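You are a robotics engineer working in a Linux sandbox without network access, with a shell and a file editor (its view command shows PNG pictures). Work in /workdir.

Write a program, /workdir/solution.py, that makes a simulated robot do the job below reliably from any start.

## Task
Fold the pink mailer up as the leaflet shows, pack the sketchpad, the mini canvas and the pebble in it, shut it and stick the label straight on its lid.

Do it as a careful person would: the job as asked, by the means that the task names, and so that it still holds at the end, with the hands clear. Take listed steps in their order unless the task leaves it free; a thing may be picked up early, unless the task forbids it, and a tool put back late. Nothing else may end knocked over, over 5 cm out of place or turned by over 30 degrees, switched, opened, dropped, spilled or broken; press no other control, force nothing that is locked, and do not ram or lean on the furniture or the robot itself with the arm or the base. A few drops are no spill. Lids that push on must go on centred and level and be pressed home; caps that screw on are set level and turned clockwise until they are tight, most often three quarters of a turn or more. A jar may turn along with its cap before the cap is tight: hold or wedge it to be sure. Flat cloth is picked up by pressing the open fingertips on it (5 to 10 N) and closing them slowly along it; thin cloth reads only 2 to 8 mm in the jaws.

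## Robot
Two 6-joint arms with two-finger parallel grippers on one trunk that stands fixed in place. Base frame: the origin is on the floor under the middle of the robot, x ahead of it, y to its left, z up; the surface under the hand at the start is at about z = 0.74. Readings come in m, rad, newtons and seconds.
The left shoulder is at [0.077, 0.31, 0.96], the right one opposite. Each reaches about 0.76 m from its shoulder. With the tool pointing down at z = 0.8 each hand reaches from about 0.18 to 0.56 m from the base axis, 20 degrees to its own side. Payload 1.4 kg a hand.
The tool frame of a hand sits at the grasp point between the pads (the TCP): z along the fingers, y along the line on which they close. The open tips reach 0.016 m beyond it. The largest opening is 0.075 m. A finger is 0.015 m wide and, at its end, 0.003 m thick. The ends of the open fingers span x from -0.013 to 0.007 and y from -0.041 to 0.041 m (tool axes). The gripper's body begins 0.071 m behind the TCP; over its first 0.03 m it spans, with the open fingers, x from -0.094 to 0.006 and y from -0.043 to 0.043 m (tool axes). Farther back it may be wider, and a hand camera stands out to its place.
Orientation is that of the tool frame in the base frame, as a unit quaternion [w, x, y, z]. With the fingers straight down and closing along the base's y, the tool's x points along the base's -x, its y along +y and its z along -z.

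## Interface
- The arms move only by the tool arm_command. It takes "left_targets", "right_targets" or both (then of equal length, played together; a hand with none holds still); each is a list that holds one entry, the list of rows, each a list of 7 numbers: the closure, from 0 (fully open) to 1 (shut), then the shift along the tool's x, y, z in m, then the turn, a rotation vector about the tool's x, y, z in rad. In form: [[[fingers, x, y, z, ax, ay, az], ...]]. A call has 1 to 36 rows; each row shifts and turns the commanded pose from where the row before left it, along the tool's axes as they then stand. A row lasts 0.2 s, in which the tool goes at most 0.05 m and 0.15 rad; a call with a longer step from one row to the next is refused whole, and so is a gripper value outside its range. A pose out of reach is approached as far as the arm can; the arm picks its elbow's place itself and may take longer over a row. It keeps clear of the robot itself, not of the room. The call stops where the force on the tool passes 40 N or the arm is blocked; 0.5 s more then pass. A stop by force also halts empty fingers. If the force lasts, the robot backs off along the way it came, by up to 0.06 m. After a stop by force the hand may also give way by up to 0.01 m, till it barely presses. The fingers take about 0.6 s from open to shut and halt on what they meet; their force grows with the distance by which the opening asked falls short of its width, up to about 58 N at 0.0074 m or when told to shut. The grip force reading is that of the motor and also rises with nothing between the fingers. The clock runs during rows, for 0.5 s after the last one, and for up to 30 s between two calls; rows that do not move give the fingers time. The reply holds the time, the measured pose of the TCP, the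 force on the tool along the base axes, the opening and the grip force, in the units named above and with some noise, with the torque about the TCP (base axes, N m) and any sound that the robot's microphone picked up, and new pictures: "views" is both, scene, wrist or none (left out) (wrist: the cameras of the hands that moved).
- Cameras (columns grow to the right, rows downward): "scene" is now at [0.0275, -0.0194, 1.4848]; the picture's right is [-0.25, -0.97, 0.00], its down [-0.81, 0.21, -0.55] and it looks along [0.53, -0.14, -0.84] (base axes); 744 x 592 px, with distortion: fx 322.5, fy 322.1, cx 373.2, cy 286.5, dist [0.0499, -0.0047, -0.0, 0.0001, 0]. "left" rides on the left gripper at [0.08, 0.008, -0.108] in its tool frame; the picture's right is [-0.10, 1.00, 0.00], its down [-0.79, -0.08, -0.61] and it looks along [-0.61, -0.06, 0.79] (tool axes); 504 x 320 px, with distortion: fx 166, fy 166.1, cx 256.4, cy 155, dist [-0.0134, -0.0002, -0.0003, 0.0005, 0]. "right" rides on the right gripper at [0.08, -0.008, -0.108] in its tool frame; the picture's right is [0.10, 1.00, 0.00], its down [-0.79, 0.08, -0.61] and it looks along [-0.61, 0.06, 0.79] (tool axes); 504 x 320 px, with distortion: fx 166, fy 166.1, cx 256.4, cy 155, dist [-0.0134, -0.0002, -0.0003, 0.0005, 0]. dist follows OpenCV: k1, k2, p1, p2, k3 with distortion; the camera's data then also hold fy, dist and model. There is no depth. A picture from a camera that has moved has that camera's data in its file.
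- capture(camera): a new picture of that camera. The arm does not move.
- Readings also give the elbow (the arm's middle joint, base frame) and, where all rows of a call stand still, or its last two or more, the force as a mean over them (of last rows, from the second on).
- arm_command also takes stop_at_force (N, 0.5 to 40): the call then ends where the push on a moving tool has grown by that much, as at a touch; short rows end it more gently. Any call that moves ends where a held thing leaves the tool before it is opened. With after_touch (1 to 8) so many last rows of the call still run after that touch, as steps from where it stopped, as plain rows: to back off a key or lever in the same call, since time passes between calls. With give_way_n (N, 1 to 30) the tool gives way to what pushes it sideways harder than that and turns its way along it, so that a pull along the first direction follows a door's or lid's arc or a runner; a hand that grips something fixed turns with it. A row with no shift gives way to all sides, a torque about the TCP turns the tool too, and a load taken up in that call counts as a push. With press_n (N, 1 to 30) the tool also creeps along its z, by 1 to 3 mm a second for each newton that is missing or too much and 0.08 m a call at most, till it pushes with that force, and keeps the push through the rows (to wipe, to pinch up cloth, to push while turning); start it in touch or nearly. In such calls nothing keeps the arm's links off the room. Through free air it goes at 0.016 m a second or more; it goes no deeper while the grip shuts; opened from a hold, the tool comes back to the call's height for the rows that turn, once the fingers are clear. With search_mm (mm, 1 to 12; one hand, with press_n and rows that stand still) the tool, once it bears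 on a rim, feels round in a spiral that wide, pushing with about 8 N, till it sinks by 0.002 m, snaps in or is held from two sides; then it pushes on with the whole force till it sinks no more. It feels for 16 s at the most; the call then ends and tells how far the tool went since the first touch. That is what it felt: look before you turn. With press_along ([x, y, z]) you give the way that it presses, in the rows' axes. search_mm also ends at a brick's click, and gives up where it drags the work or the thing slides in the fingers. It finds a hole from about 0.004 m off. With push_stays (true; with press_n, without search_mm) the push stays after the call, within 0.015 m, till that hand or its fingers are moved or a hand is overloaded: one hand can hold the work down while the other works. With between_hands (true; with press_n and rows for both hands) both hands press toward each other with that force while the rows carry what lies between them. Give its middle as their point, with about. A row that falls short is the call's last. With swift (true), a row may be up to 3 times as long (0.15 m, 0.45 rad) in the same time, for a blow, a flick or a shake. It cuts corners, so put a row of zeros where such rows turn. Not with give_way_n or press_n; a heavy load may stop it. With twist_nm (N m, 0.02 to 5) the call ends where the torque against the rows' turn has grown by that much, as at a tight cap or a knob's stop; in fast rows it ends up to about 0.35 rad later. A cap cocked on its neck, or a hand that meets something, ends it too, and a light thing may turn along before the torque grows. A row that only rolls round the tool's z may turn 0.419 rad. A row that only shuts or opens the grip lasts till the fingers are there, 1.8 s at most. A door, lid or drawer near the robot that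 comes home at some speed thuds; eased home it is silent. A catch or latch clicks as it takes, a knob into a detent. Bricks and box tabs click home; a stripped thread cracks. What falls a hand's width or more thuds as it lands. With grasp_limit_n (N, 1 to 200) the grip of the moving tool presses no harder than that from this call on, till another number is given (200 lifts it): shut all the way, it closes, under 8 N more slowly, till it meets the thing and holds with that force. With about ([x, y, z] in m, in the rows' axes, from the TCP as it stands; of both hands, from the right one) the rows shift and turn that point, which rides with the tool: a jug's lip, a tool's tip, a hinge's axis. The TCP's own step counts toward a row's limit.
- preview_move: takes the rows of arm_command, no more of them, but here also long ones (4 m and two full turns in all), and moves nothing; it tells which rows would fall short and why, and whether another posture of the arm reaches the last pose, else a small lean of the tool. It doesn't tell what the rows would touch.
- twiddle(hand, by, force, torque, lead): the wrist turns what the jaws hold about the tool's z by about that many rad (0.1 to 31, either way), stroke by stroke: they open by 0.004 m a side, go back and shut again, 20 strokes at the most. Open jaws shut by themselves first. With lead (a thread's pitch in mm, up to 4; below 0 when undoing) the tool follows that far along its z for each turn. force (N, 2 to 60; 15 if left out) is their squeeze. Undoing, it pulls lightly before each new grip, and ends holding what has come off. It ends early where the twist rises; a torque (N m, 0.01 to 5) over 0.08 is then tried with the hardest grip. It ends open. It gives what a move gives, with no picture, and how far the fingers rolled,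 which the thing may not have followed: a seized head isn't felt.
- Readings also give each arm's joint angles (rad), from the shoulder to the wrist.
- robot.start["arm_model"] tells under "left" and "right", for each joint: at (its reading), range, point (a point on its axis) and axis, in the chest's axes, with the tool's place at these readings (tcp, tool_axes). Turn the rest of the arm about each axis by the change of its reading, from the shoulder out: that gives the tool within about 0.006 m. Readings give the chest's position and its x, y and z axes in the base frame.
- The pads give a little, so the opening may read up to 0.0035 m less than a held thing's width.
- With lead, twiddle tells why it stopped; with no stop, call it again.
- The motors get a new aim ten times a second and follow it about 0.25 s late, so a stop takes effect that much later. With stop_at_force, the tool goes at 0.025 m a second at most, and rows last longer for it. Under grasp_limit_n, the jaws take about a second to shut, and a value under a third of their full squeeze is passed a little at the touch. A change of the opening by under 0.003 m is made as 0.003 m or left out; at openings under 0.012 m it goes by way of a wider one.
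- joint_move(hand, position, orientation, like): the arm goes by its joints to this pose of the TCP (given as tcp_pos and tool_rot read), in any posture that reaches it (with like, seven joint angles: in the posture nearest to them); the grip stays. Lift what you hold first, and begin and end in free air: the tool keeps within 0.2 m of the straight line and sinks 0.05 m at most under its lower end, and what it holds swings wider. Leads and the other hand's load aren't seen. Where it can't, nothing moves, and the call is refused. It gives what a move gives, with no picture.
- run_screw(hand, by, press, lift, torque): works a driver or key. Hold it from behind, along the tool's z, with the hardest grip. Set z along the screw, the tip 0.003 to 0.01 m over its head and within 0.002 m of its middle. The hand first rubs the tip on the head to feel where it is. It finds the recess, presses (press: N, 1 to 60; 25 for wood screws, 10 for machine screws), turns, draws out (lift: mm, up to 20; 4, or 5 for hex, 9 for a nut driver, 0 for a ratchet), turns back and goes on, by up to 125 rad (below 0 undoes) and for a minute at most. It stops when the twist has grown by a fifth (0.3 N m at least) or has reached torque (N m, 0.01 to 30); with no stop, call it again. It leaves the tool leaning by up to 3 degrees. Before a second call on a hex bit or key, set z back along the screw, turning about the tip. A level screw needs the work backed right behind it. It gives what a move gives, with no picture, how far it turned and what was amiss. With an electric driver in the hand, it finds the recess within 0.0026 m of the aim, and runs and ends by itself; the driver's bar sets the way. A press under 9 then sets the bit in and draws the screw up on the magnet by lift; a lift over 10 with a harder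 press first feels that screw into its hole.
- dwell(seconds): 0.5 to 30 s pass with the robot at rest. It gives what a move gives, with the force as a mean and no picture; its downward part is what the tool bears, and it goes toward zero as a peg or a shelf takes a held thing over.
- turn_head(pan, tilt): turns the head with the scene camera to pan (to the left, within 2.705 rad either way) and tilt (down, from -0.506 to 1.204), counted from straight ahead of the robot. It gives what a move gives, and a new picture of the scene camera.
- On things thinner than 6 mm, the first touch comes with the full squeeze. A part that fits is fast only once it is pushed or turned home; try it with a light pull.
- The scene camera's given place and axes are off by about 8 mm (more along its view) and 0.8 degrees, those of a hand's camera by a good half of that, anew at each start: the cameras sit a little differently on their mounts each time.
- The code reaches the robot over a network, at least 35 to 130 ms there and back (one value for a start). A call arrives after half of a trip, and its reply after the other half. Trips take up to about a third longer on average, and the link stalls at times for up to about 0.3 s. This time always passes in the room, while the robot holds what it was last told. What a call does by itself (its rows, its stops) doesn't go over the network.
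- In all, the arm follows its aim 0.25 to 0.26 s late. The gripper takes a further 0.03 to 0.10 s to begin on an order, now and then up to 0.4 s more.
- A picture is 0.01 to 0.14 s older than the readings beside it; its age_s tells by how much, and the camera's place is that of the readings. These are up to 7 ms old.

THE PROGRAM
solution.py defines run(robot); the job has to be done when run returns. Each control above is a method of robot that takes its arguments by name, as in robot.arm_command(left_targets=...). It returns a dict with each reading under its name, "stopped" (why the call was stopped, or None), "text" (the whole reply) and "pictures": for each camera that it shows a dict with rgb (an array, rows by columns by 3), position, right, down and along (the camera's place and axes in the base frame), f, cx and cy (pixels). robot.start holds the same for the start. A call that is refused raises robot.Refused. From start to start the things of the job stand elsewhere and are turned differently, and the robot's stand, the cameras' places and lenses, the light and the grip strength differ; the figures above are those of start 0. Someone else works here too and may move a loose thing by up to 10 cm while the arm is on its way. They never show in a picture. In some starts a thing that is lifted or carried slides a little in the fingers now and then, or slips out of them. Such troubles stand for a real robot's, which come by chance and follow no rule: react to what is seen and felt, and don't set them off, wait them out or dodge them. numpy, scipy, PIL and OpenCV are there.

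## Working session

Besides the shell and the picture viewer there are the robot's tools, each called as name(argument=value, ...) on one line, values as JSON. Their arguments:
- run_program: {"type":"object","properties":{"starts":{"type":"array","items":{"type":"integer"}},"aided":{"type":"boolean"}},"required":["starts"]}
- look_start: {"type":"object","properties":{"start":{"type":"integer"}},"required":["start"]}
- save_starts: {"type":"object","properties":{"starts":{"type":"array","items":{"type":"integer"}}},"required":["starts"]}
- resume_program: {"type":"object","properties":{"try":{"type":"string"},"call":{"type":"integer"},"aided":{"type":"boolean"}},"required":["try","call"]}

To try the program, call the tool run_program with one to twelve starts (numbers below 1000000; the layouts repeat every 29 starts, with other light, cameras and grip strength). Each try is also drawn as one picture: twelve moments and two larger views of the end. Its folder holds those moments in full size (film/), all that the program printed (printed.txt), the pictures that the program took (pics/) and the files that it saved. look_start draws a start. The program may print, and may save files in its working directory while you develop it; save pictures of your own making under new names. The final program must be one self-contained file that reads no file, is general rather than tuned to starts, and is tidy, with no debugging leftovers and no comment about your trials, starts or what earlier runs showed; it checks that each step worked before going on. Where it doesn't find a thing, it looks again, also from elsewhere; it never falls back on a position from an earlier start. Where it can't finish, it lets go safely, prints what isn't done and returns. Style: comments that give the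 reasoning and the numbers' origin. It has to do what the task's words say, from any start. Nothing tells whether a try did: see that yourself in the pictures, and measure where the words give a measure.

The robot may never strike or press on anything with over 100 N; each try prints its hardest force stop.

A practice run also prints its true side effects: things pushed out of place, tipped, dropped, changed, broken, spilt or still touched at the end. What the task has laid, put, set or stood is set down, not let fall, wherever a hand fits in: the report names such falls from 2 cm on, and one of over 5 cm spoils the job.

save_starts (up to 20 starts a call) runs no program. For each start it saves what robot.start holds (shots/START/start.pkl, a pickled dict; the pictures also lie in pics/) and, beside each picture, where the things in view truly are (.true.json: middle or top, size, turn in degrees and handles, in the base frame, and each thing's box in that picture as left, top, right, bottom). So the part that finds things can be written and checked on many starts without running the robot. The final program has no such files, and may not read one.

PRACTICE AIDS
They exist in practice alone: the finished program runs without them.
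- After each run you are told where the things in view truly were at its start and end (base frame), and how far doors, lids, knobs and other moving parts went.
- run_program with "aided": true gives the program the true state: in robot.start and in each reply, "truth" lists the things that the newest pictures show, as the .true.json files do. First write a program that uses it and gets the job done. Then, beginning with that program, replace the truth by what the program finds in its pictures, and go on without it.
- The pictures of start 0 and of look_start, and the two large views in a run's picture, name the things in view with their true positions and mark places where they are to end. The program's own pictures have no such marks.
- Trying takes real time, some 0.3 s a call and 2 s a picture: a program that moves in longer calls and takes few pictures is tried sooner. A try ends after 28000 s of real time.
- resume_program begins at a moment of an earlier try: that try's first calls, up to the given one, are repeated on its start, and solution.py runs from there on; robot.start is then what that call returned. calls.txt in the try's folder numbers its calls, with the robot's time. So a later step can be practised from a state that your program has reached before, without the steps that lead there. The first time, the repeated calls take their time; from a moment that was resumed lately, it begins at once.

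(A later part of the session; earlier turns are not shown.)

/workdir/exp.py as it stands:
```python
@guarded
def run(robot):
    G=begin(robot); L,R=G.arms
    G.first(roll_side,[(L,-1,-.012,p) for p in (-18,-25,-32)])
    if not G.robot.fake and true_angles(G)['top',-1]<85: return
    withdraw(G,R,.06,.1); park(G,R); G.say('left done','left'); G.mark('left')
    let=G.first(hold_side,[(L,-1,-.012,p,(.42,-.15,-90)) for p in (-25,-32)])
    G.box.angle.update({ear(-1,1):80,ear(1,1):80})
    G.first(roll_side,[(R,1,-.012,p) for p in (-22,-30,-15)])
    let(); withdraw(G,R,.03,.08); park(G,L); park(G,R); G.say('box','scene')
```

```bash
cd /workdir && ls && wc -l src/*.py exp.py
```

```text
__pycache__
an1.py
an2.py
an3.py
an4.py
coll.pkl
d.sh
dry.py
exp.py
exp_030.py
f2.py
feas.py
fits.pkl
gen_prev.py
lab.py
last.py
lg.sh
log.txt
m1.png
m2.png
marks.pkl
mk.sh
montage.py
pics
prev.pkl
prev_data.py
rec.pkl
runs
shots
solution.py
src
start0
t1.py
t2.py
t3.py
trace.pkl
vis.py
  105 src/dev.py
   37 src/exp_fold.py
  229 src/fold.py
   75 src/kin.py
   66 src/model.py
  236 src/motion.py
  209 src/sight.py
   10 exp.py
  967 total
```

```bash
cd /workdir && cat src/kin.py src/motion.py src/model.py
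```

```text
import collections
import math
import re
import numpy as np
import cv2
from scipy.spatial.transform import Rotation as Rot

def unit(v):
    v = np.asarray(v, float)
    return v / np.linalg.norm(v)

def rot(v):
    return cv2.Rodrigues(np.asarray(v, float))[0]

def rotvec(R):
    return Rot.from_matrix(R).as_rotvec()

def pose(R=None, p=(0, 0, 0)):
    T = np.eye(4)
    if R is not None:
        T[:3, :3] = R
    T[:3, 3] = p
    return T

def inv(T):
    return pose(T[:3, :3].T, -T[:3, :3].T @ T[:3, 3])

def apply(T, P):
    return np.asarray(P, float) @ T[:3, :3].T + T[:3, 3]

def axes(z, x=None, y=None):
    z = unit(z)
    if x is not None:
        x = unit(np.asarray(x, float) - z * np.dot(x, z)); y = np.cross(z, x)
    else:
        y = unit(np.asarray(y, float) - z * np.dot(y, z)); x = np.cross(y, z)
    return np.column_stack([x, y, z])

class Chain:
    USED = [0, 1, 3, 4, 5, 6]
    def __init__(self, m, chest):
        self.at = np.array(m['at'])[self.USED]
        self.lim = np.array(m['range'])[self.USED]
        self.pt = apply(chest, np.array(m['point'])[self.USED])
        self.ax = np.array(m['axis'])[self.USED] @ chest[:3, :3].T
        self.ax /= np.linalg.norm(self.ax, axis=1)[:, None]
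        A = np.array(m['tool_axes']).T
        self.T0 = chest @ pose(axes(A[:, 2], x=A[:, 0]), m['tcp'])
    def fk(self, q, full=False):
        T = np.eye(4); pts = []; axs = []
        for a, p, d in zip(self.ax, self.pt, q - self.at):
            pts.append(T[:3, :3] @ p + T[:3, 3]); axs.append(T[:3, :3] @ a)
            R = rot(a * d)
            T = T @ pose(R, p - R @ p)
        T = T @ self.T0
        return (T, np.array(pts), np.array(axs)) if full else T
    def jac(self, q):
        T, pts, axs = self.fk(q, True)
        return T, np.vstack([np.cross(axs, T[:3, 3] - pts).T, axs.T])
    def ik(self, G, q, n=40):
        q = np.array(q, float)
        W = np.array([1, 1, 1, .2, .2, .2])
        for _ in range(n):
            T, J = self.jac(q)
            e = np.r_[G[:3, 3] - T[:3, 3], cv2.Rodrigues(G[:3, :3] @ T[:3, :3].T)[0].ravel()] * W
            if np.linalg.norm(e) < 2e-5: break
            J = J * W[:, None]
            d = J.T @ np.linalg.solve(J @ J.T + (1e-5 + .05 * e @ e) * np.eye(6), e)
            q = np.clip(q + d * min(1, .5 / np.abs(d).max()), self.lim[:, 0], self.lim[:, 1])
        return q, np.linalg.norm(e)

def sin(a): return math.sin(math.radians(a))
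def cos(a): return math.cos(math.radians(a))
def polar(r, a):
    return np.array([r * cos(a), r * sin(a)])

class Unreachable(Exception):
    pass

STIFF = np.array([80., 80., 80., 10., 10., 10.])
DEAD = np.array([.004, .011, .009, .005, .007, .006])
OPEN = 0.075
TIP = np.array([.001, 0, .016])
HAND = np.array([[-.044, 0, -.166], [-.044, 0, -.125], [-.044, 0, -.085], [.08, 0, -.108], [-.022, 0, -.04], [-.003, 0, 0]])
BALLS = np.array([.06, .05, .04, .063, .047, .044, .047, .05, .022, .03, .006])

def read_pose(r, side):
    w, x, y, z = r[side + '_tool_rot']
    return pose(Rot.from_quat([x, y, z, w]).as_matrix(), r[side + '_tcp_pos'])

def between(A, B, u):
    return pose(A[:3, :3] @ rot(u * rotvec(A[:3, :3].T @ B[:3, :3])), A[:3, 3] + u * (B[:3, 3] - A[:3, 3]))

def steps(A, B, shift, turn):
    return max(1, math.ceil(np.linalg.norm(B[:3, 3] - A[:3, 3]) / shift - 1e-6),
               math.ceil(np.linalg.norm(rotvec(A[:3, :3].T @ B[:3, :3])) / turn - 1e-6))

class Way:
    """A waypoint: the pose of one point of the hand, the jaws' opening and the force wanted there."""
    def __init__(self, tip, at, grip, push=(0, 0, 0), speed=0.2, turn=0.65, wait=0):
        self.tip, self.at, self.grip = tip, np.asarray(at, float), grip
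        self.push, self.speed, self.turn, self.wait = np.asarray(push, float), speed, turn, wait

    @property
    def tcp(self):
        return self.tip @ pose(p=-self.at)

def way(F, tip, cam, lean=(0, 0), finger=None, gap=OPEN, grip=None, push=(0, 0, 0), back=0, **pace):
    lx, ly = np.radians(lean)
    R = rot([0, lx, 0]) @ rot([-ly, 0, 0]) @ axes([0, 0, -1], x=cam)
    side = 0 if finger is None else np.sign(R[:, 1] @ finger)
    return Way(F @ pose(R, tip), TIP + [0, side * gap / 2, -back], gap if grip is None else grip,
               F[:3, :3] @ np.asarray(push, float), **pace)

def pair(F, a, b, cam, lean, share=0, grip=None, push=(0, 0, 0), **pace):
    """The waypoint with one fingertip at a and the other at b; the push acts at that share of the way from a to b."""
    a, b = np.asarray(a, float), np.asarray(b, float)
    gap, line = np.linalg.norm(b - a), unit(b - a)
    R = axes(np.cross(line, cam) * -np.sign(np.cross(line, cam)[2]), x=np.cross(np.cross(line, cam), line))
    R = R @ rot([0, -np.radians(np.dot(lean, unit(np.r_[R[:2, 0], 0]))), 0])
    return Way(F @ pose(R, a + share * (b - a)), TIP + [0, (share - .5) * gap * np.sign(R[:, 1] @ line), 0],
               gap if grip is None else grip, F[:3, :3] @ np.asarray(push, float), **pace)

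class Arm:
    def __init__(self, side, start):
        self.side = side
        self.chain = Chain(start['arm_model'][side], pose(np.array(start['chest axes']).T, start['chest position']))
        self.error, self.slack = np.eye(4), np.array([.006] * 3 + [.05] * 3)
        self.mount, self.offsets = mount_of(start, side), []
        self.read(start)
        self.rebase(self.T, self.q, self.opening)

    def read(self, r):
        self.T = read_pose(r, self.side) @ self.error
        self.q = np.array(r[self.side + '_joint angles'])[Chain.USED]
        self.force = np.array(r[self.side + '_force'])
        self.opening = r[self.side + '_opening']
        self.squeeze = r[self.side + '_finger_force']

    def rebase(self, T, q, grip):
        self.cmd, self.grip, self.q_aim, self.lead = T.copy(), grip, q.copy(), np.zeros(6)
        self.aim = Way(T @ pose(p=TIP), TIP, grip)

    def row(self, grip, goal):
        step = self.error @ inv(self.cmd) @ goal @ inv(self.error)
        self.grip, self.cmd = grip, goal
        return [float(np.clip(1 - grip / OPEN, 0, 1))] + step[:3, 3].tolist() + rotvec(step[:3, :3]).tolist()

    def resume(self, queue):
        """The rest of a move that was stopped, led in from where the hand has been left."""
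        (grip, goal), self.cmd = queue[0], self.T
        count = steps(self.T, goal, .03, .12)
        return [(grip, between(self.T, goal, (k + 1) / count)) for k in range(count)] + queue[1:]

    def correct(self, change):
        """The hand has been seen to lie off by this much (tool axes) from where it was thought to be."""
        self.error, self.chain.T0 = self.error @ change, self.chain.T0 @ change
        self.T, self.cmd = self.T @ change, self.cmd @ change
        self.aim.tip = self.aim.tcp @ change @ pose(p=self.aim.at)

    def solve(self, T, q):
        q, miss = self.chain.ik(T, q)
        if miss > 5e-4:
            raise Unreachable('%s hand: %s' % (self.side, np.round(T[:3, 3], 3)))
        return q

    def posture(self, T):
        """Joint angles for T with the elbow up and the wrist unflipped."""
        q = self.chain.at
        for u in (.33, .67):
            q, _ = self.chain.ik(between(self.chain.T0, T, u), q, 6)
        return self.solve(T, q)

    def balls(self, q):
        """Centres of the balls (radii BALLS) that stand for forearm, wrist, gripper and camera."""
        T, p, _ = self.chain.fk(q, True)
        return np.vstack([p[2], (2 * p[2] + p[3]) / 3, (p[2] + 2 * p[3]) / 3, p[3], p[4], apply(T, HAND)])

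    def body_gap(self, q):
        P = self.balls(q)[3:]
        P[:, 1] = -abs(P[:, 1])
        shelf = np.linalg.norm(np.maximum(0, np.maximum([-1, -.461, .847] - P, P - [.201, .461, .86])), axis=1)
        return (shelf - [.063, .047, .044, .047, .009, -.002, .018, -.01]).min()

    def give(self, q, at, push):
        """How far the joints yield (rad) when the tool point at pushes with push."""
        T, J = self.chain.jac(q)
        return (np.cross(J[3:].T, T[:3, :3] @ at) + J[:3].T) @ push / STIFF

    def check(self, w, q, other):
        q = self.solve(w.tcp, q)
        qc = q + self.give(q, w.at, w.push)
        if min((qc - self.chain.lim[:, 0]).min(), (self.chain.lim[:, 1] - qc).min()) < .04:
            raise Unreachable('joint limit')
        if self.body_gap(qc) < .008:
            raise Unreachable('trunk')
        for joints in (q, qc):
            apart = np.linalg.norm(self.balls(joints)[:, None] - other.balls(other.q_aim)[None], axis=2)
            if (apart - BALLS[:, None] - BALLS).min() < .005:
                raise Unreachable('other arm')
        return q

    def plan(self, ways):
        """-> list of (opening, commanded pose), and the state at the end."""
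        out, q, last, A, grip = [], self.q_aim, self.cmd, self.aim, self.aim.grip
        lead = np.clip(self.lead + 2 * (q - self.q), -DEAD, DEAD)
        for B in ways:
            n = max(min(steps(T, B.tip, B.speed * .2, B.turn * .2) for T in (A.tip, A.tcp @ pose(p=B.at))),
                    math.ceil(abs(B.grip - A.grip) / .03), math.ceil(np.linalg.norm(B.push - A.push) / 8))
            for u in np.arange(1, n + 1) / n:
                T = between(A.tip, B.tip, u) @ pose(p=-(A.at + u * (B.at - A.at)))
                q1 = self.solve(T, q)
                lead = np.clip(lead + 3 * (q1 - q), -DEAD, DEAD)
                q = q1
                give = self.give(q, A.at + u * (B.at - A.at), A.push + u * (B.push - A.push))
                qc = np.clip(q + lead + give, self.chain.lim[:, 0] + .01, self.chain.lim[:, 1] - .01)
                C = self.chain.fk(qc) @ inv(self.chain.fk(q)) @ T
                g = A.grip + u * (B.grip - A.grip)
                if u == 1 or min(abs(g - grip), abs(g - B.grip)) >= .004:
                    grip = g
                m = steps(last, C, .048, .145)
                out += [(grip, between(last, C, (k + 1) / m)) for k in range(m)]
                last = C
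            out += [out[-1]] * B.wait
            A = B
        return out, (A, q, lead)

class Rig:
    def __init__(self, robot):
        self.robot = robot
        self.reply = robot.start
        self.rehearsing = False
        self.left, self.right = Arm('left', robot.start), Arm('right', robot.start)
        self.arms = (self.left, self.right)

    def note(self, r):
        self.reply = r
        for a in self.arms:
            a.read(r)
        return r

    def play(self, arm, ways, squeeze):
        rows, state = arm.plan(ways)
        queues = {arm: rows}
        while queues:
            count = min(36, max(map(len, queues.values())))
            kw = {'grasp_limit_n': squeeze} if squeeze and len(queues) == 1 else {}
            for a, queue in queues.items():
                kw[a.side + '_targets'] = [[a.row(*step) for step in (queue + queue[-1:] * count)[:count]]]
            r = self.note(self.robot.arm_command(**kw))
            # Card that slides out from between the pads ends a call as a lost grip does, and both hands stop pushing.
            slipped = re.search(r'row (\d+).*left the tool', r['stopped'] or '')
            if slipped:
                print('SLIP')
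                queues = {a: a.resume(queues.get(a, [])[int(slipped[1]):] or [(a.grip, a.cmd)]) for a in self.arms}
            elif r['stopped'] or 'out of reach' in r['text']:
                for a in self.arms if r['stopped'] else queues:
                    a.rebase(a.T, a.q, a.grip)
                trace(self, arm)
                raise Unreachable(r['stopped'] or r['text'][r['text'].index('out of reach'):][:160])
            else:
                queues = {a: queue[count:] for a, queue in queues.items() if queue[count:]}
        arm.aim, arm.q_aim, arm.lead = state
        trace(self, arm)
        return r

    def other(self, arm):
        return self.left if arm is self.right else self.right

    def feasible(self, step, *args):
        """Goes through a step without moving, and tells whether all its waypoints are within reach."""
        saved = [(a.q_aim, a.opening) for a in self.arms], self.rehearsing
        self.rehearsing = True
        try:
            step(self, *args)
            return True
        except Unreachable as e:
            self.why = str(e)
            return False
        finally:
            for a, state in zip(self.arms, saved[0]):
                a.q_aim, a.opening = state
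            self.rehearsing = saved[1]

    def first(self, step, options):
        """Carries a step out with the first of the argument lists that is within reach."""
        for args in options:
            if self.feasible(step, *args):
                if not self.rehearsing: print(step.__name__, [a.side if isinstance(a, Arm) else a for a in args])
                return step(self, *args)
            if self.robot.fake and not self.rehearsing: print('  no', [a for a in args if not isinstance(a, Arm)], self.why)
        raise Unreachable(step.__name__ + ': ' + self.why)

    def move(self, arm, *ways, squeeze=None):
        if self.rehearsing:
            for w in ways:
                arm.q_aim, arm.opening = arm.check(w, arm.q_aim, self.other(arm)), 2 * abs(w.at[1])
            return
        return self.play(arm, ways, squeeze)

    def jump(self, arm, W):
        T = W.tcp
        if self.rehearsing:
            arm.q_aim = arm.check(W, arm.posture(T), self.other(arm))
            return
        q, told = arm.posture(T), T @ inv(arm.error)
        x, y, z, w = Rot.from_matrix(told[:3, :3]).as_quat()
        self.note(self.robot.joint_move(hand=arm.side, position=told[:3, 3].tolist(), orientation=[w, x, y, z],
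                                        like=np.insert(q, 2, 0).tolist()))
        arm.rebase(T, q, arm.aim.grip)
        trace(self, arm)

TABLE = 0.74
CARD = 0.003

def panels():
    """name: (parent, a point of the crease, the way the panel extends from it, free edges as chains of points), in mm."""
    corner = lambda x, y, r: [(x - r + r * cos(a), y - r + r * sin(a)) for a in (0, 22.5, 45, 67.5, 90)]
    mirrored = lambda chain: [(-x, y) for x, y in chain[::-1]]
    notch = [(10 * cos(a), -122 + 10 * sin(a)) for a in (0, 30, 60)]
    front = [(90, -122)] + notch
    tuck = [(77.5, 236.6)] + corner(77.5, 295, 20)
    out = {'base': (None, (0, 0), (0, 1), [[p] for p in ((93.1, -59), (93.1, 59), (-93.1, 59), (-93.1, -59))]),
           'front': ('base', (0, -59), (0, -1), [[(90, -59)], front + [(0, -112)] + mirrored(front), [(-90, -59)]]),
           'back': ('base', (0, 59), (0, 1), [[p] for p in ((90, 59), (90, 121.5), (-90, 121.5), (-90, 59))]),
           'lid': ('back', (0, 121.5), (0, 1), [[p] for p in ((82, 121.5), (82, 236.6), (-82, 236.6), (-82, 121.5))]),
           'tuck': ('lid', (0, 236.6), (0, 1), [tuck + mirrored(tuck)])}
    ear = [(90, 61), (145.7, 61), (145.7, 104), (122, 120), (90, 120)]
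    wing = [(82, 125), (100, 133), (117, 146), (130, 160), (137, 174), (137, 212), (82, 230)]
    for s in (-1, 1):
        for name, parent, x, chains in [
                ('front ear', 'front', 90, [[(x, -y) for x, y in ear]]), ('back ear', 'back', 90, [ear]),
                ('outer', 'base', 93.1, [[(93.1, -60.5), (156.3, -60.5)], [(156.3, 60.5), (93.1, 60.5)]]),
                ('top', ('outer', s), 156.3, [[p] for p in ((156.3, -60.5), (163.1, -56), (163.1, 56), (156.3, 60.5))]),
                ('inner', ('top', s), 163.1, [[(163.1, -56), (225.2, -54), (225.2, 54), (163.1, 56)]]),
                ('wing', 'lid', 82, [wing])]:
            out[name, s] = (parent, (s * x, 0), (s, 0), [[(s * px, py) for px, py in c] for c in chains])
    return out

PANELS = panels()
NAMES = list(PANELS)
OUTLINES = [np.vstack(p[3]) / 1000 for p in PANELS.values()]
SLOTS = [[(s * x, t * y) for x, y in ((85, 20), (85, 44), (88.5, 44), (88.5, 20), (85, 20))] for s in (-1, 1) for t in (-1, 1)]

def inside(P, outline):
    """Which of the points lie within the polygon (by counting crossings)."""
    a, b = outline, np.roll(outline, 1, axis=0)
    x, y = P[:, :1], P[:, 1:2]
    crosses = (a[:, 1] > y) != (b[:, 1] > y)
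    return (crosses & (x < a[:, 0] + (y - a[:, 1]) * (b[:, 0] - a[:, 0]) / (b[:, 1] - a[:, 1] + 1e-12))).sum(axis=1) % 2 == 1

def edge_samples(step=.004):
    """Points along all cut edges: their panel, their place on the flat blank and the normal that leaves the card."""
    panel, place, normal = [], [], []
    for i, name in enumerate(NAMES):
        for chain in SLOTS if name == 'base' else PANELS[name][3]:
            chain = np.array(chain) / 1000
            for a, b in zip(chain, chain[1:]):
                count = round(np.linalg.norm(b - a) / step - .2)
                n = unit([b[1] - a[1], a[0] - b[0]])
                if inside(((a + b) / 2 + .001 * n)[None], chain if name == 'base' else OUTLINES[i])[0] != (name == 'base'):
                    n = -n
                for u in (np.arange(count) + 1) / (count + 1):
                    panel.append(i), place.append([*(a + u * (b - a)), 0]), normal.append([*n, 0])
    return np.array(panel), np.array(place), np.array(normal)

def panel_poses(angles):
    """The pose of each panel's middle plane in the mailer's frame, for the creases' angles (degrees, in the order of NAMES)."""
    poses = {}
    for (name, (parent, point, way_out, _)), angle in zip(PANELS.items(), angles):
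        R = rot(np.radians(angle) * np.array([way_out[1], -way_out[0], 0.]))
        p = np.array([*point, 0]) / 1000
        poses[name] = poses[parent] @ pose(R, p - R @ p) if parent else pose(p=[0, 0, CARD / 2])
    return np.array(list(poses.values()))

def on_table(x, y, yaw):
    return pose(rot([0, 0, math.radians(yaw)]), [x, y, TABLE])
```

```bash
cd /workdir && cat src/fold.py exp.py
```

```text
FRONT = (0, -1, 0)
DOWNWARD = lambda f: (0, 0, -f)

def choose_straddle(G, M, s, x, y):
    for pitch in (0, -5, 5, -10, 10, -15, -20, -25, -30):
        for A in (G.right, G.left) if s > 0 else (G.left, G.right):
            W = straddler(M, s, x, y, pitch)
            if A.reaches([W(0, 0, OPEN, .075), W(0, -5, OPEN), W(0, 30, .06), W(0, 62, .06)]):
                print('straddle', A.side, pitch)
                return A, W
    raise Unreachable('flap')

def straddler(M, s, x, y, pitch=0):
    """Waypoints for a hand astride the crease at (s*x, y): the inner fingertip u beyond it, leaning inwards by a."""
    def W(u, a, gap, z=0, press=0, share=1, **k):
        w = way(M, [s * (x + u), y, .003 + .003 * sin(max(a, 0)) + .008 * abs(sin(pitch)) * cos(a) + z], FRONT, (-s * a, pitch), (-s, 0, 0), gap, push=DOWNWARD(press), **k)
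        shift = np.array([0, (share - 1) * w.at[1], 0])
        w.tip, w.at = w.tip @ pose(p=shift), w.at + shift
        return w
    return W

def first_stroke(G, A, W, L, lean=58):
    b = -(OPEN - L) / 2 - .001
    G.move(A, W(b, -4, OPEN, .015), W(b, -4, OPEN, speed=.04), W(b, -4, OPEN, press=16, share=.01))
    G.move(A, W(-.004, -4, L + .004, grip=L - .001, press=18, share=.4, speed=.03, wait=2), squeeze=200)
    G.move(A, W(-.003, -3, L + .002, grip=0, press=20, wait=2), squeeze=10)
    o = A.opening
    G.move(A, W(-.003, 8, o, grip=0, press=20, turn=.25), W(-.003, lean, o - .004, grip=0, press=15, turn=.5))
    return unhand(G, A, W, lean)

def unhand(G, A, W, lean):
    held = A.opening
    G.move(A, W(-.004, lean - 5, OPEN, press=10), W(-.004, 15, OPEN, press=4), W(-.009, 0, OPEN, .008))
    return held

def ratchet(G, A, W, L, robot, lean=58):
    first_stroke(G, A, W, L, lean); print('stroke', robot.angles(A.side))
    for k in range(4):
        G.move(A, W(-.009, 0, OPEN, speed=.04), W(-.009, 0, OPEN, press=20),
               W(-.009, 0, .056 if k == 0 else .008, grip=0, press=20, speed=.03, wait=3), squeeze=9)
        o = A.opening
        if o < .02:
            return True
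        G.move(A, W(-.008, 0, o, grip=0, press=20), W(-.006, lean, o - .006, grip=0, press=16, turn=.55))
        unhand(G, A, W, lean)
    return False

def overbend(G, A, W, a, robot):
    G.move(A, W(-.003, 0, .003, grip=0, press=12), W(-.003, a, .003, grip=0, press=16, turn=.5, wait=1), squeeze=200)
    G.move(A, W(-.003, a / 2, .012, press=8), W(-.004, -5, .014, press=3), W(-.012, -5, .05, .006), W(-.012, -5, .05, .075))

PITCHES = (0, -8, 8, -16, 16, -24, 24, -32, -40)

def withdraw(G, A, gap, back):
    """Takes the push off, opens the jaws to gap and draws the hand back along its fingers."""
    tcp = A.aim.tcp
    W = lambda d, grip: Way(tcp @ pose(p=TIP - [0, 0, d]), TIP, grip)
    G.move(A, W(0, A.aim.grip), W(0, gap), W(back, gap))

def hold_base(G, A, x, lean, press=16):
    W = lambda z, gap=0, **k: way(G.box.frame, [x, 0, .004 + z], FRONT, lean, gap=gap, **k)
    G.jump(A, W(.15))
    G.move(A, W(.015), W(0, speed=.04), W(0, push=DOWNWARD(press)))
    return lambda: G.move(A, W(.005), W(.15))

def hook_flap(G, A, M, s, pitch, top=108):
    def W(u, z, lean, **k):
        return way(M, [s * (.0931 + u), 0, z + .008 * abs(sin(pitch))], FRONT, (s * lean, pitch), (s, 0, 0), .035, **k)
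    G.jump(A, W(.15, .06, 40))
    path = [W(.15, .015, 40), W(.145, .008, 40, speed=.05), W(.11, .008, 40, speed=.06)]
    for a in np.linspace(12, top, 9):
        u, z = polar(.108, a)
        path.append(W(u, z + .0015, 40 - a / 8, push=2 * np.array([-s * sin(a), 0, cos(a)]), speed=.1))
    G.move(A, *path)
    G.say('hook', A.side)
    G.move(A, W(.02, .115, 25, speed=.1), W(.06, .13, 30))

def on_wall(t, w, y, z):
    """(Y, Z) of an ear's point, y from its wall and z up it, with that wall (t: -1 front, 1 back) raised by w."""
    return t * (.059 + z * cos(w) - y * sin(w)), .0015 + z * sin(w) + y * cos(w)

WALL = {-1: 'front', 1: 'back'}

def ear(t, s):
    return WALL[t] + ' ear', s

def rest_after(bend):
    return max(0, .68 * (bend - 23))

def on_ear(box, s, t, w, pitch, up=0, gap=0, **k):
    """The waypoint for a grip on an ear, whose wall stands at w; open jaws come in a little farther out, where the ear rests."""
    Y, Z = on_wall(t, w, .036, .036)
    X = .0905 + (.004 if gap else 0)
    return way(box.frame, [s * X, Y + up * sin(pitch), Z + up * cos(pitch)], FRONT, (0, pitch), gap=gap, **k)

def raise_wall(G, A, s, t, first, last, top=98, keep=False):
    box = G.box
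    W = lambda *a, **k: on_ear(box, s, t, *a, **k)
    w = box.angle[WALL[t]]
    G.jump(A, W(w, -5, .09, .045))
    G.move(A, W(w, -5, .06, .045, wait=1), squeeze=200)
    look(G, A, loose={WALL[t]: 4, ear(t, s): 6})
    w = box.angle[WALL[t]]
    G.move(A, W(w, first / 2, .035, .045))
    for k in range(3):
        bend = min(top, w + abs(last - first))
        V = lambda a, w=w, **k: W(a, first - t * (a - w), **k)
        w0, w = w, rest_after(bend - 4) - 7 * (t > 0)
        G.move(A, V(w0, gap=.025, speed=.08), V(w0, wait=1),
               *[V(a, push=DOWNWARD(6), turn=.5) for a in np.linspace(w0, bend, 5)[1:]])
        G.say('stroke', A.side)
        done = bend > top - 6 or k == 2
        if done and keep:
            if not G.rehearsing: box.angle.update({WALL[t]: 91, ear(t, -1): 88, ear(t, 1): 88})
            return lambda: G.move(A, V(bend - 4), V(bend - 4, gap=.025), V(bend - 4, gap=.03, up=.05), W(90, -25, .1, .03))
        G.move(A, *[V(a, push=DOWNWARD(3)) for a in np.linspace(bend, w + 2, 3)[1:]], V(w), V(w, gap=.025))
        if done:
            break
    G.move(A, V(w, gap=.045, up=.03), W(w, -5, .06, .045, wait=1))
    if not G.rehearsing: box.angle[WALL[t]] = w
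    look(G, A, loose={WALL[t]: 8, ear(t, s): 6}, guesses=[{WALL[t]: w} for w in (45, 25, 5)])

def hold_ear(G, A, s, pitch):
    W = lambda w, *a, **k: on_ear(G.box, s, 1, w, pitch + 90 - w, *a, **k)
    G.jump(A, W(90, .12, .045))
    G.move(A, W(90, .07, .045, wait=1), squeeze=200)
    look(G, A, loose={'front': 3, 'back': 3, ear(1, s): 5, ('outer', s): 4})
    G.move(A, W(90, .03, .03), W(90, 0, .025, speed=.08), W(90, wait=1), W(95, push=DOWNWARD(12)))
    return lambda: G.move(A, W(91), W(91, 0, .025), W(91, .09, .03))

def ear_top(box, s, t, w, y=.024):
    return np.r_[s * (.0905 + y * cos(box.angle[ear(t, s)]) * np.interp(w, (70, 92), (1, .4))), on_wall(t, w, y, .061)]

def landed(G, A, slack=.006):
    """Whether the hand rests on something, rather than having sunk by the push asked of it."""
    return G.rehearsing or G.robot.fake or apply(A.T, A.aim.at)[2] > A.aim.tip[2, 3] - slack

def capture(G, A, s, tilt):
    box = G.box
    W = lambda a, b, **k: pair(box.frame, a, b, (s, 0, 0), (s * tilt, 0, 0), **k)
    gap = np.linalg.norm(ear_top(box, s, 1, 92) - ear_top(box, s, -1, 92))
    def V(w, off=0, press=0, up=0, **k):
        radial, onward = np.r_[0, polar(1, 180 - w - 21)], np.r_[0, polar(1, 90 - w - 21)]
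        p = ear_top(box, s, -1, w) + off * radial + [0, 0, up]
        return W(p, p + gap * np.r_[0, polar(1, 8)], push=onward * max(0, w - w0) * .08 - press * radial, **k)
    w0 = box.angle['front']
    G.jump(A, V(w0, .012, up=.06))
    G.move(A, V(w0, .012, up=.025, wait=1), squeeze=200)
    look(G, A, loose={'front': 4, 'back': 3, ear(-1, s): 4, ear(1, s): 4})
    w0 = box.angle['front']
    G.move(A, V(w0, .012), V(w0, speed=.04), V(w0, press=4, speed=.03), V(w0 + 15, press=7, speed=.05))
    G.say('start', A.side)
    G.move(A, *[V(w, press=8, speed=.06) for w in np.linspace(w0 + 15, 92, 4)[1:]])
    G.say('one', A.side)
    if not landed(G, A):
        raise Unreachable('missed')
    a, b = ear_top(box, s, -1, 92), ear_top(box, s, 1, 92)
    G.move(A, W(a, b, share=.2, push=(0, 2, -14), turn=.3), W(a, b, share=.5, push=DOWNWARD(20), grip=gap - .005))
    G.say('both', A.side)
    if not G.rehearsing: box.angle.update({'front': 90, 'back': 90, ear(-1, s): 86, ear(1, s): 86, ear(-1, -s): 86, ear(1, -s): 86})

def on_flap(outer, top, inner, r):
    """(distance inwards from the side crease, height) of the inner wall's outer face, r from its crease."""
    d = lambda a: np.array([-cos(a), sin(a)])
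    total = outer + top + inner
    return [0, .0015] + .0632 * d(outer) + .0068 * d(outer + top) + r * d(total) + .0015 * d(total - 90)

def at_side(box, s, Y, pitch):
    """Waypoints at a side wall: the fingertips at p and q (distance inwards from the wall, height), pushing at an angle below the level."""
    def W(p, q, force=0, slope=90, **k):
        a, b = ([s * (.0931 - d), Y, Z] for d, Z in (p, q))
        return pair(box.frame, a, b, FRONT, (0, pitch, 0), push=force * np.array([-s * cos(slope), 0, -sin(slope)]), **k)
    return W

def roll_side(G, A, s, Y, pitch):
    W = at_side(G.box, s, Y, pitch)
    trail = lambda p, gap, lean, *a, **k: W(p, p - polar(gap, lean), *a, **k)
    p = on_flap(44, 1, 21, .03)
    G.jump(A, trail(p + [-.035, .09], .04, 35))
    G.move(A, trail(p + [-.035, .065], .04, 35, wait=1), squeeze=200)
    look(G, A, loose={'front': 6, 'back': 6, ('outer', s): 4, ('inner', s): 4})
    G.move(A, trail(p + [-.025, 0], .04, 35), trail(p, .04, 35, speed=.08), trail(on_flap(68, 4, 25, .025), .04, 35, 2, 7, speed=.08),
           trail(on_flap(90, 10, 30, .016), .034, 38, 4, 40, speed=.08), trail([.0145, .075], .03, 42, 8, 70, speed=.04),
           trail([.013, .069], .0185, 42, 10, 80, speed=.03))
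    G.say('ten', A.side)
    height = A.T[2, 3]
    for gap in (.0165, .0185, .0205):
        G.move(A, trail([.013, .064], gap + .002, 42, 18, share=.3, speed=.03), trail([.013, .06], gap, 33, 22, share=.3, speed=.03, turn=.3))
        G.say('dive', A.side)
        if A.T[2, 3] < height - .009:
            break
    G.move(A, trail([.012, .052], .015, 24, 18, share=.5, grip=.01, turn=.3))
    G.say('rolled', A.side)
    G.move(A, trail([.02, .055], .028, 20, 6), W([.028, .035], [-.003, .033], speed=.06), W([.03, .014], [-.003, .014], speed=.06),
           W([.0083, .014], [-.0015, .014], share=.8, grip=0, wait=3))
    G.say('shut', A.side)
    T = lambda Z, *a, **k: W([.007, Z], [.005, Z], *a, share=.5, grip=0, **k)
    G.move(A, W([.016, .014], [-.004, .014], share=.5, wait=1))
    G.say('eased', A.side)
    G.move(A, W([.016, .082], [-.004, .082], share=.5), T(.082, wait=1), T(.069, speed=.03), T(.068, 20, wait=2), T(.069), T(.085))
    G.say('home', A.side)
    if not G.rehearsing: G.box.angle.update({(n, s): 90 for n in ('outer', 'top', 'inner', 'front ear', 'back ear')})

def hold_side(G, A, s, Y, pitch, to=None):
    W = lambda Z, gap, *a, **k: at_side(G.box, s, Y, pitch)([.0034 + gap / 2, Z], [.0034 - gap / 2, Z], *a, share=.5, **k)
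    G.jump(A, W(.11, .01))
    G.move(A, W(.09, .035), W(.04, .035, speed=.1), W(.04, .0098, grip=0, wait=1), squeeze=200)
    if to is not None:
        old, G.box.place = G.box.place, np.array(to, float)
        try:
            G.move(A, W(.04, .0098, grip=0, speed=.1, turn=.4), W(.04, .0098, 8, grip=0))
        finally:
            if G.rehearsing: G.box.place = old
    else:
        G.move(A, W(.04, .0098, 8, grip=0))
    return lambda: G.move(A, W(.04, .0098, grip=0), W(.04, .035), W(.12, .035))

def drag(G, A, s, t, pitch, to):
    box = G.box
    Y, Z = on_wall(t, 0, .045, .025)
    W = lambda F, up=0, gap=0, **k: way(F, [s * .095, Y, Z + up], FRONT, (0, pitch), gap=gap, back=.008, **k)
    G.jump(A, W(box.frame, .08))
    G.move(A, W(box.frame, .06, .05, wait=1))
    look(G, A, .01)
    M, goal = box.frame, on_table(*to)
    G.move(A, W(M, .03, .04), W(M, 0, .04, speed=.08), W(M, wait=1), W(goal, speed=.08, turn=.3), W(goal, 0, .04), W(goal, .06, .04, wait=1), squeeze=200)
    if not G.rehearsing: box.place[:] = to
    look(G, A, .008)
@guarded
def run(robot):
    G=begin(robot); L,R=G.arms
    G.first(roll_side,[(L,-1,-.012,p) for p in (-18,-25,-32)])
    if not G.robot.fake and true_angles(G)['top',-1]<85: return
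    withdraw(G,R,.06,.1); park(G,R); G.say('left done','left'); G.mark('left')
    let=G.first(hold_side,[(L,-1,-.012,p,(.42,-.15,-90)) for p in (-25,-32)])
    G.box.angle.update({ear(-1,1):80,ear(1,1):80})
    G.first(roll_side,[(R,1,-.012,p) for p in (-22,-30,-15)])
    let(); withdraw(G,R,.03,.08); park(G,L); park(G,R); G.say('box','scene')
```

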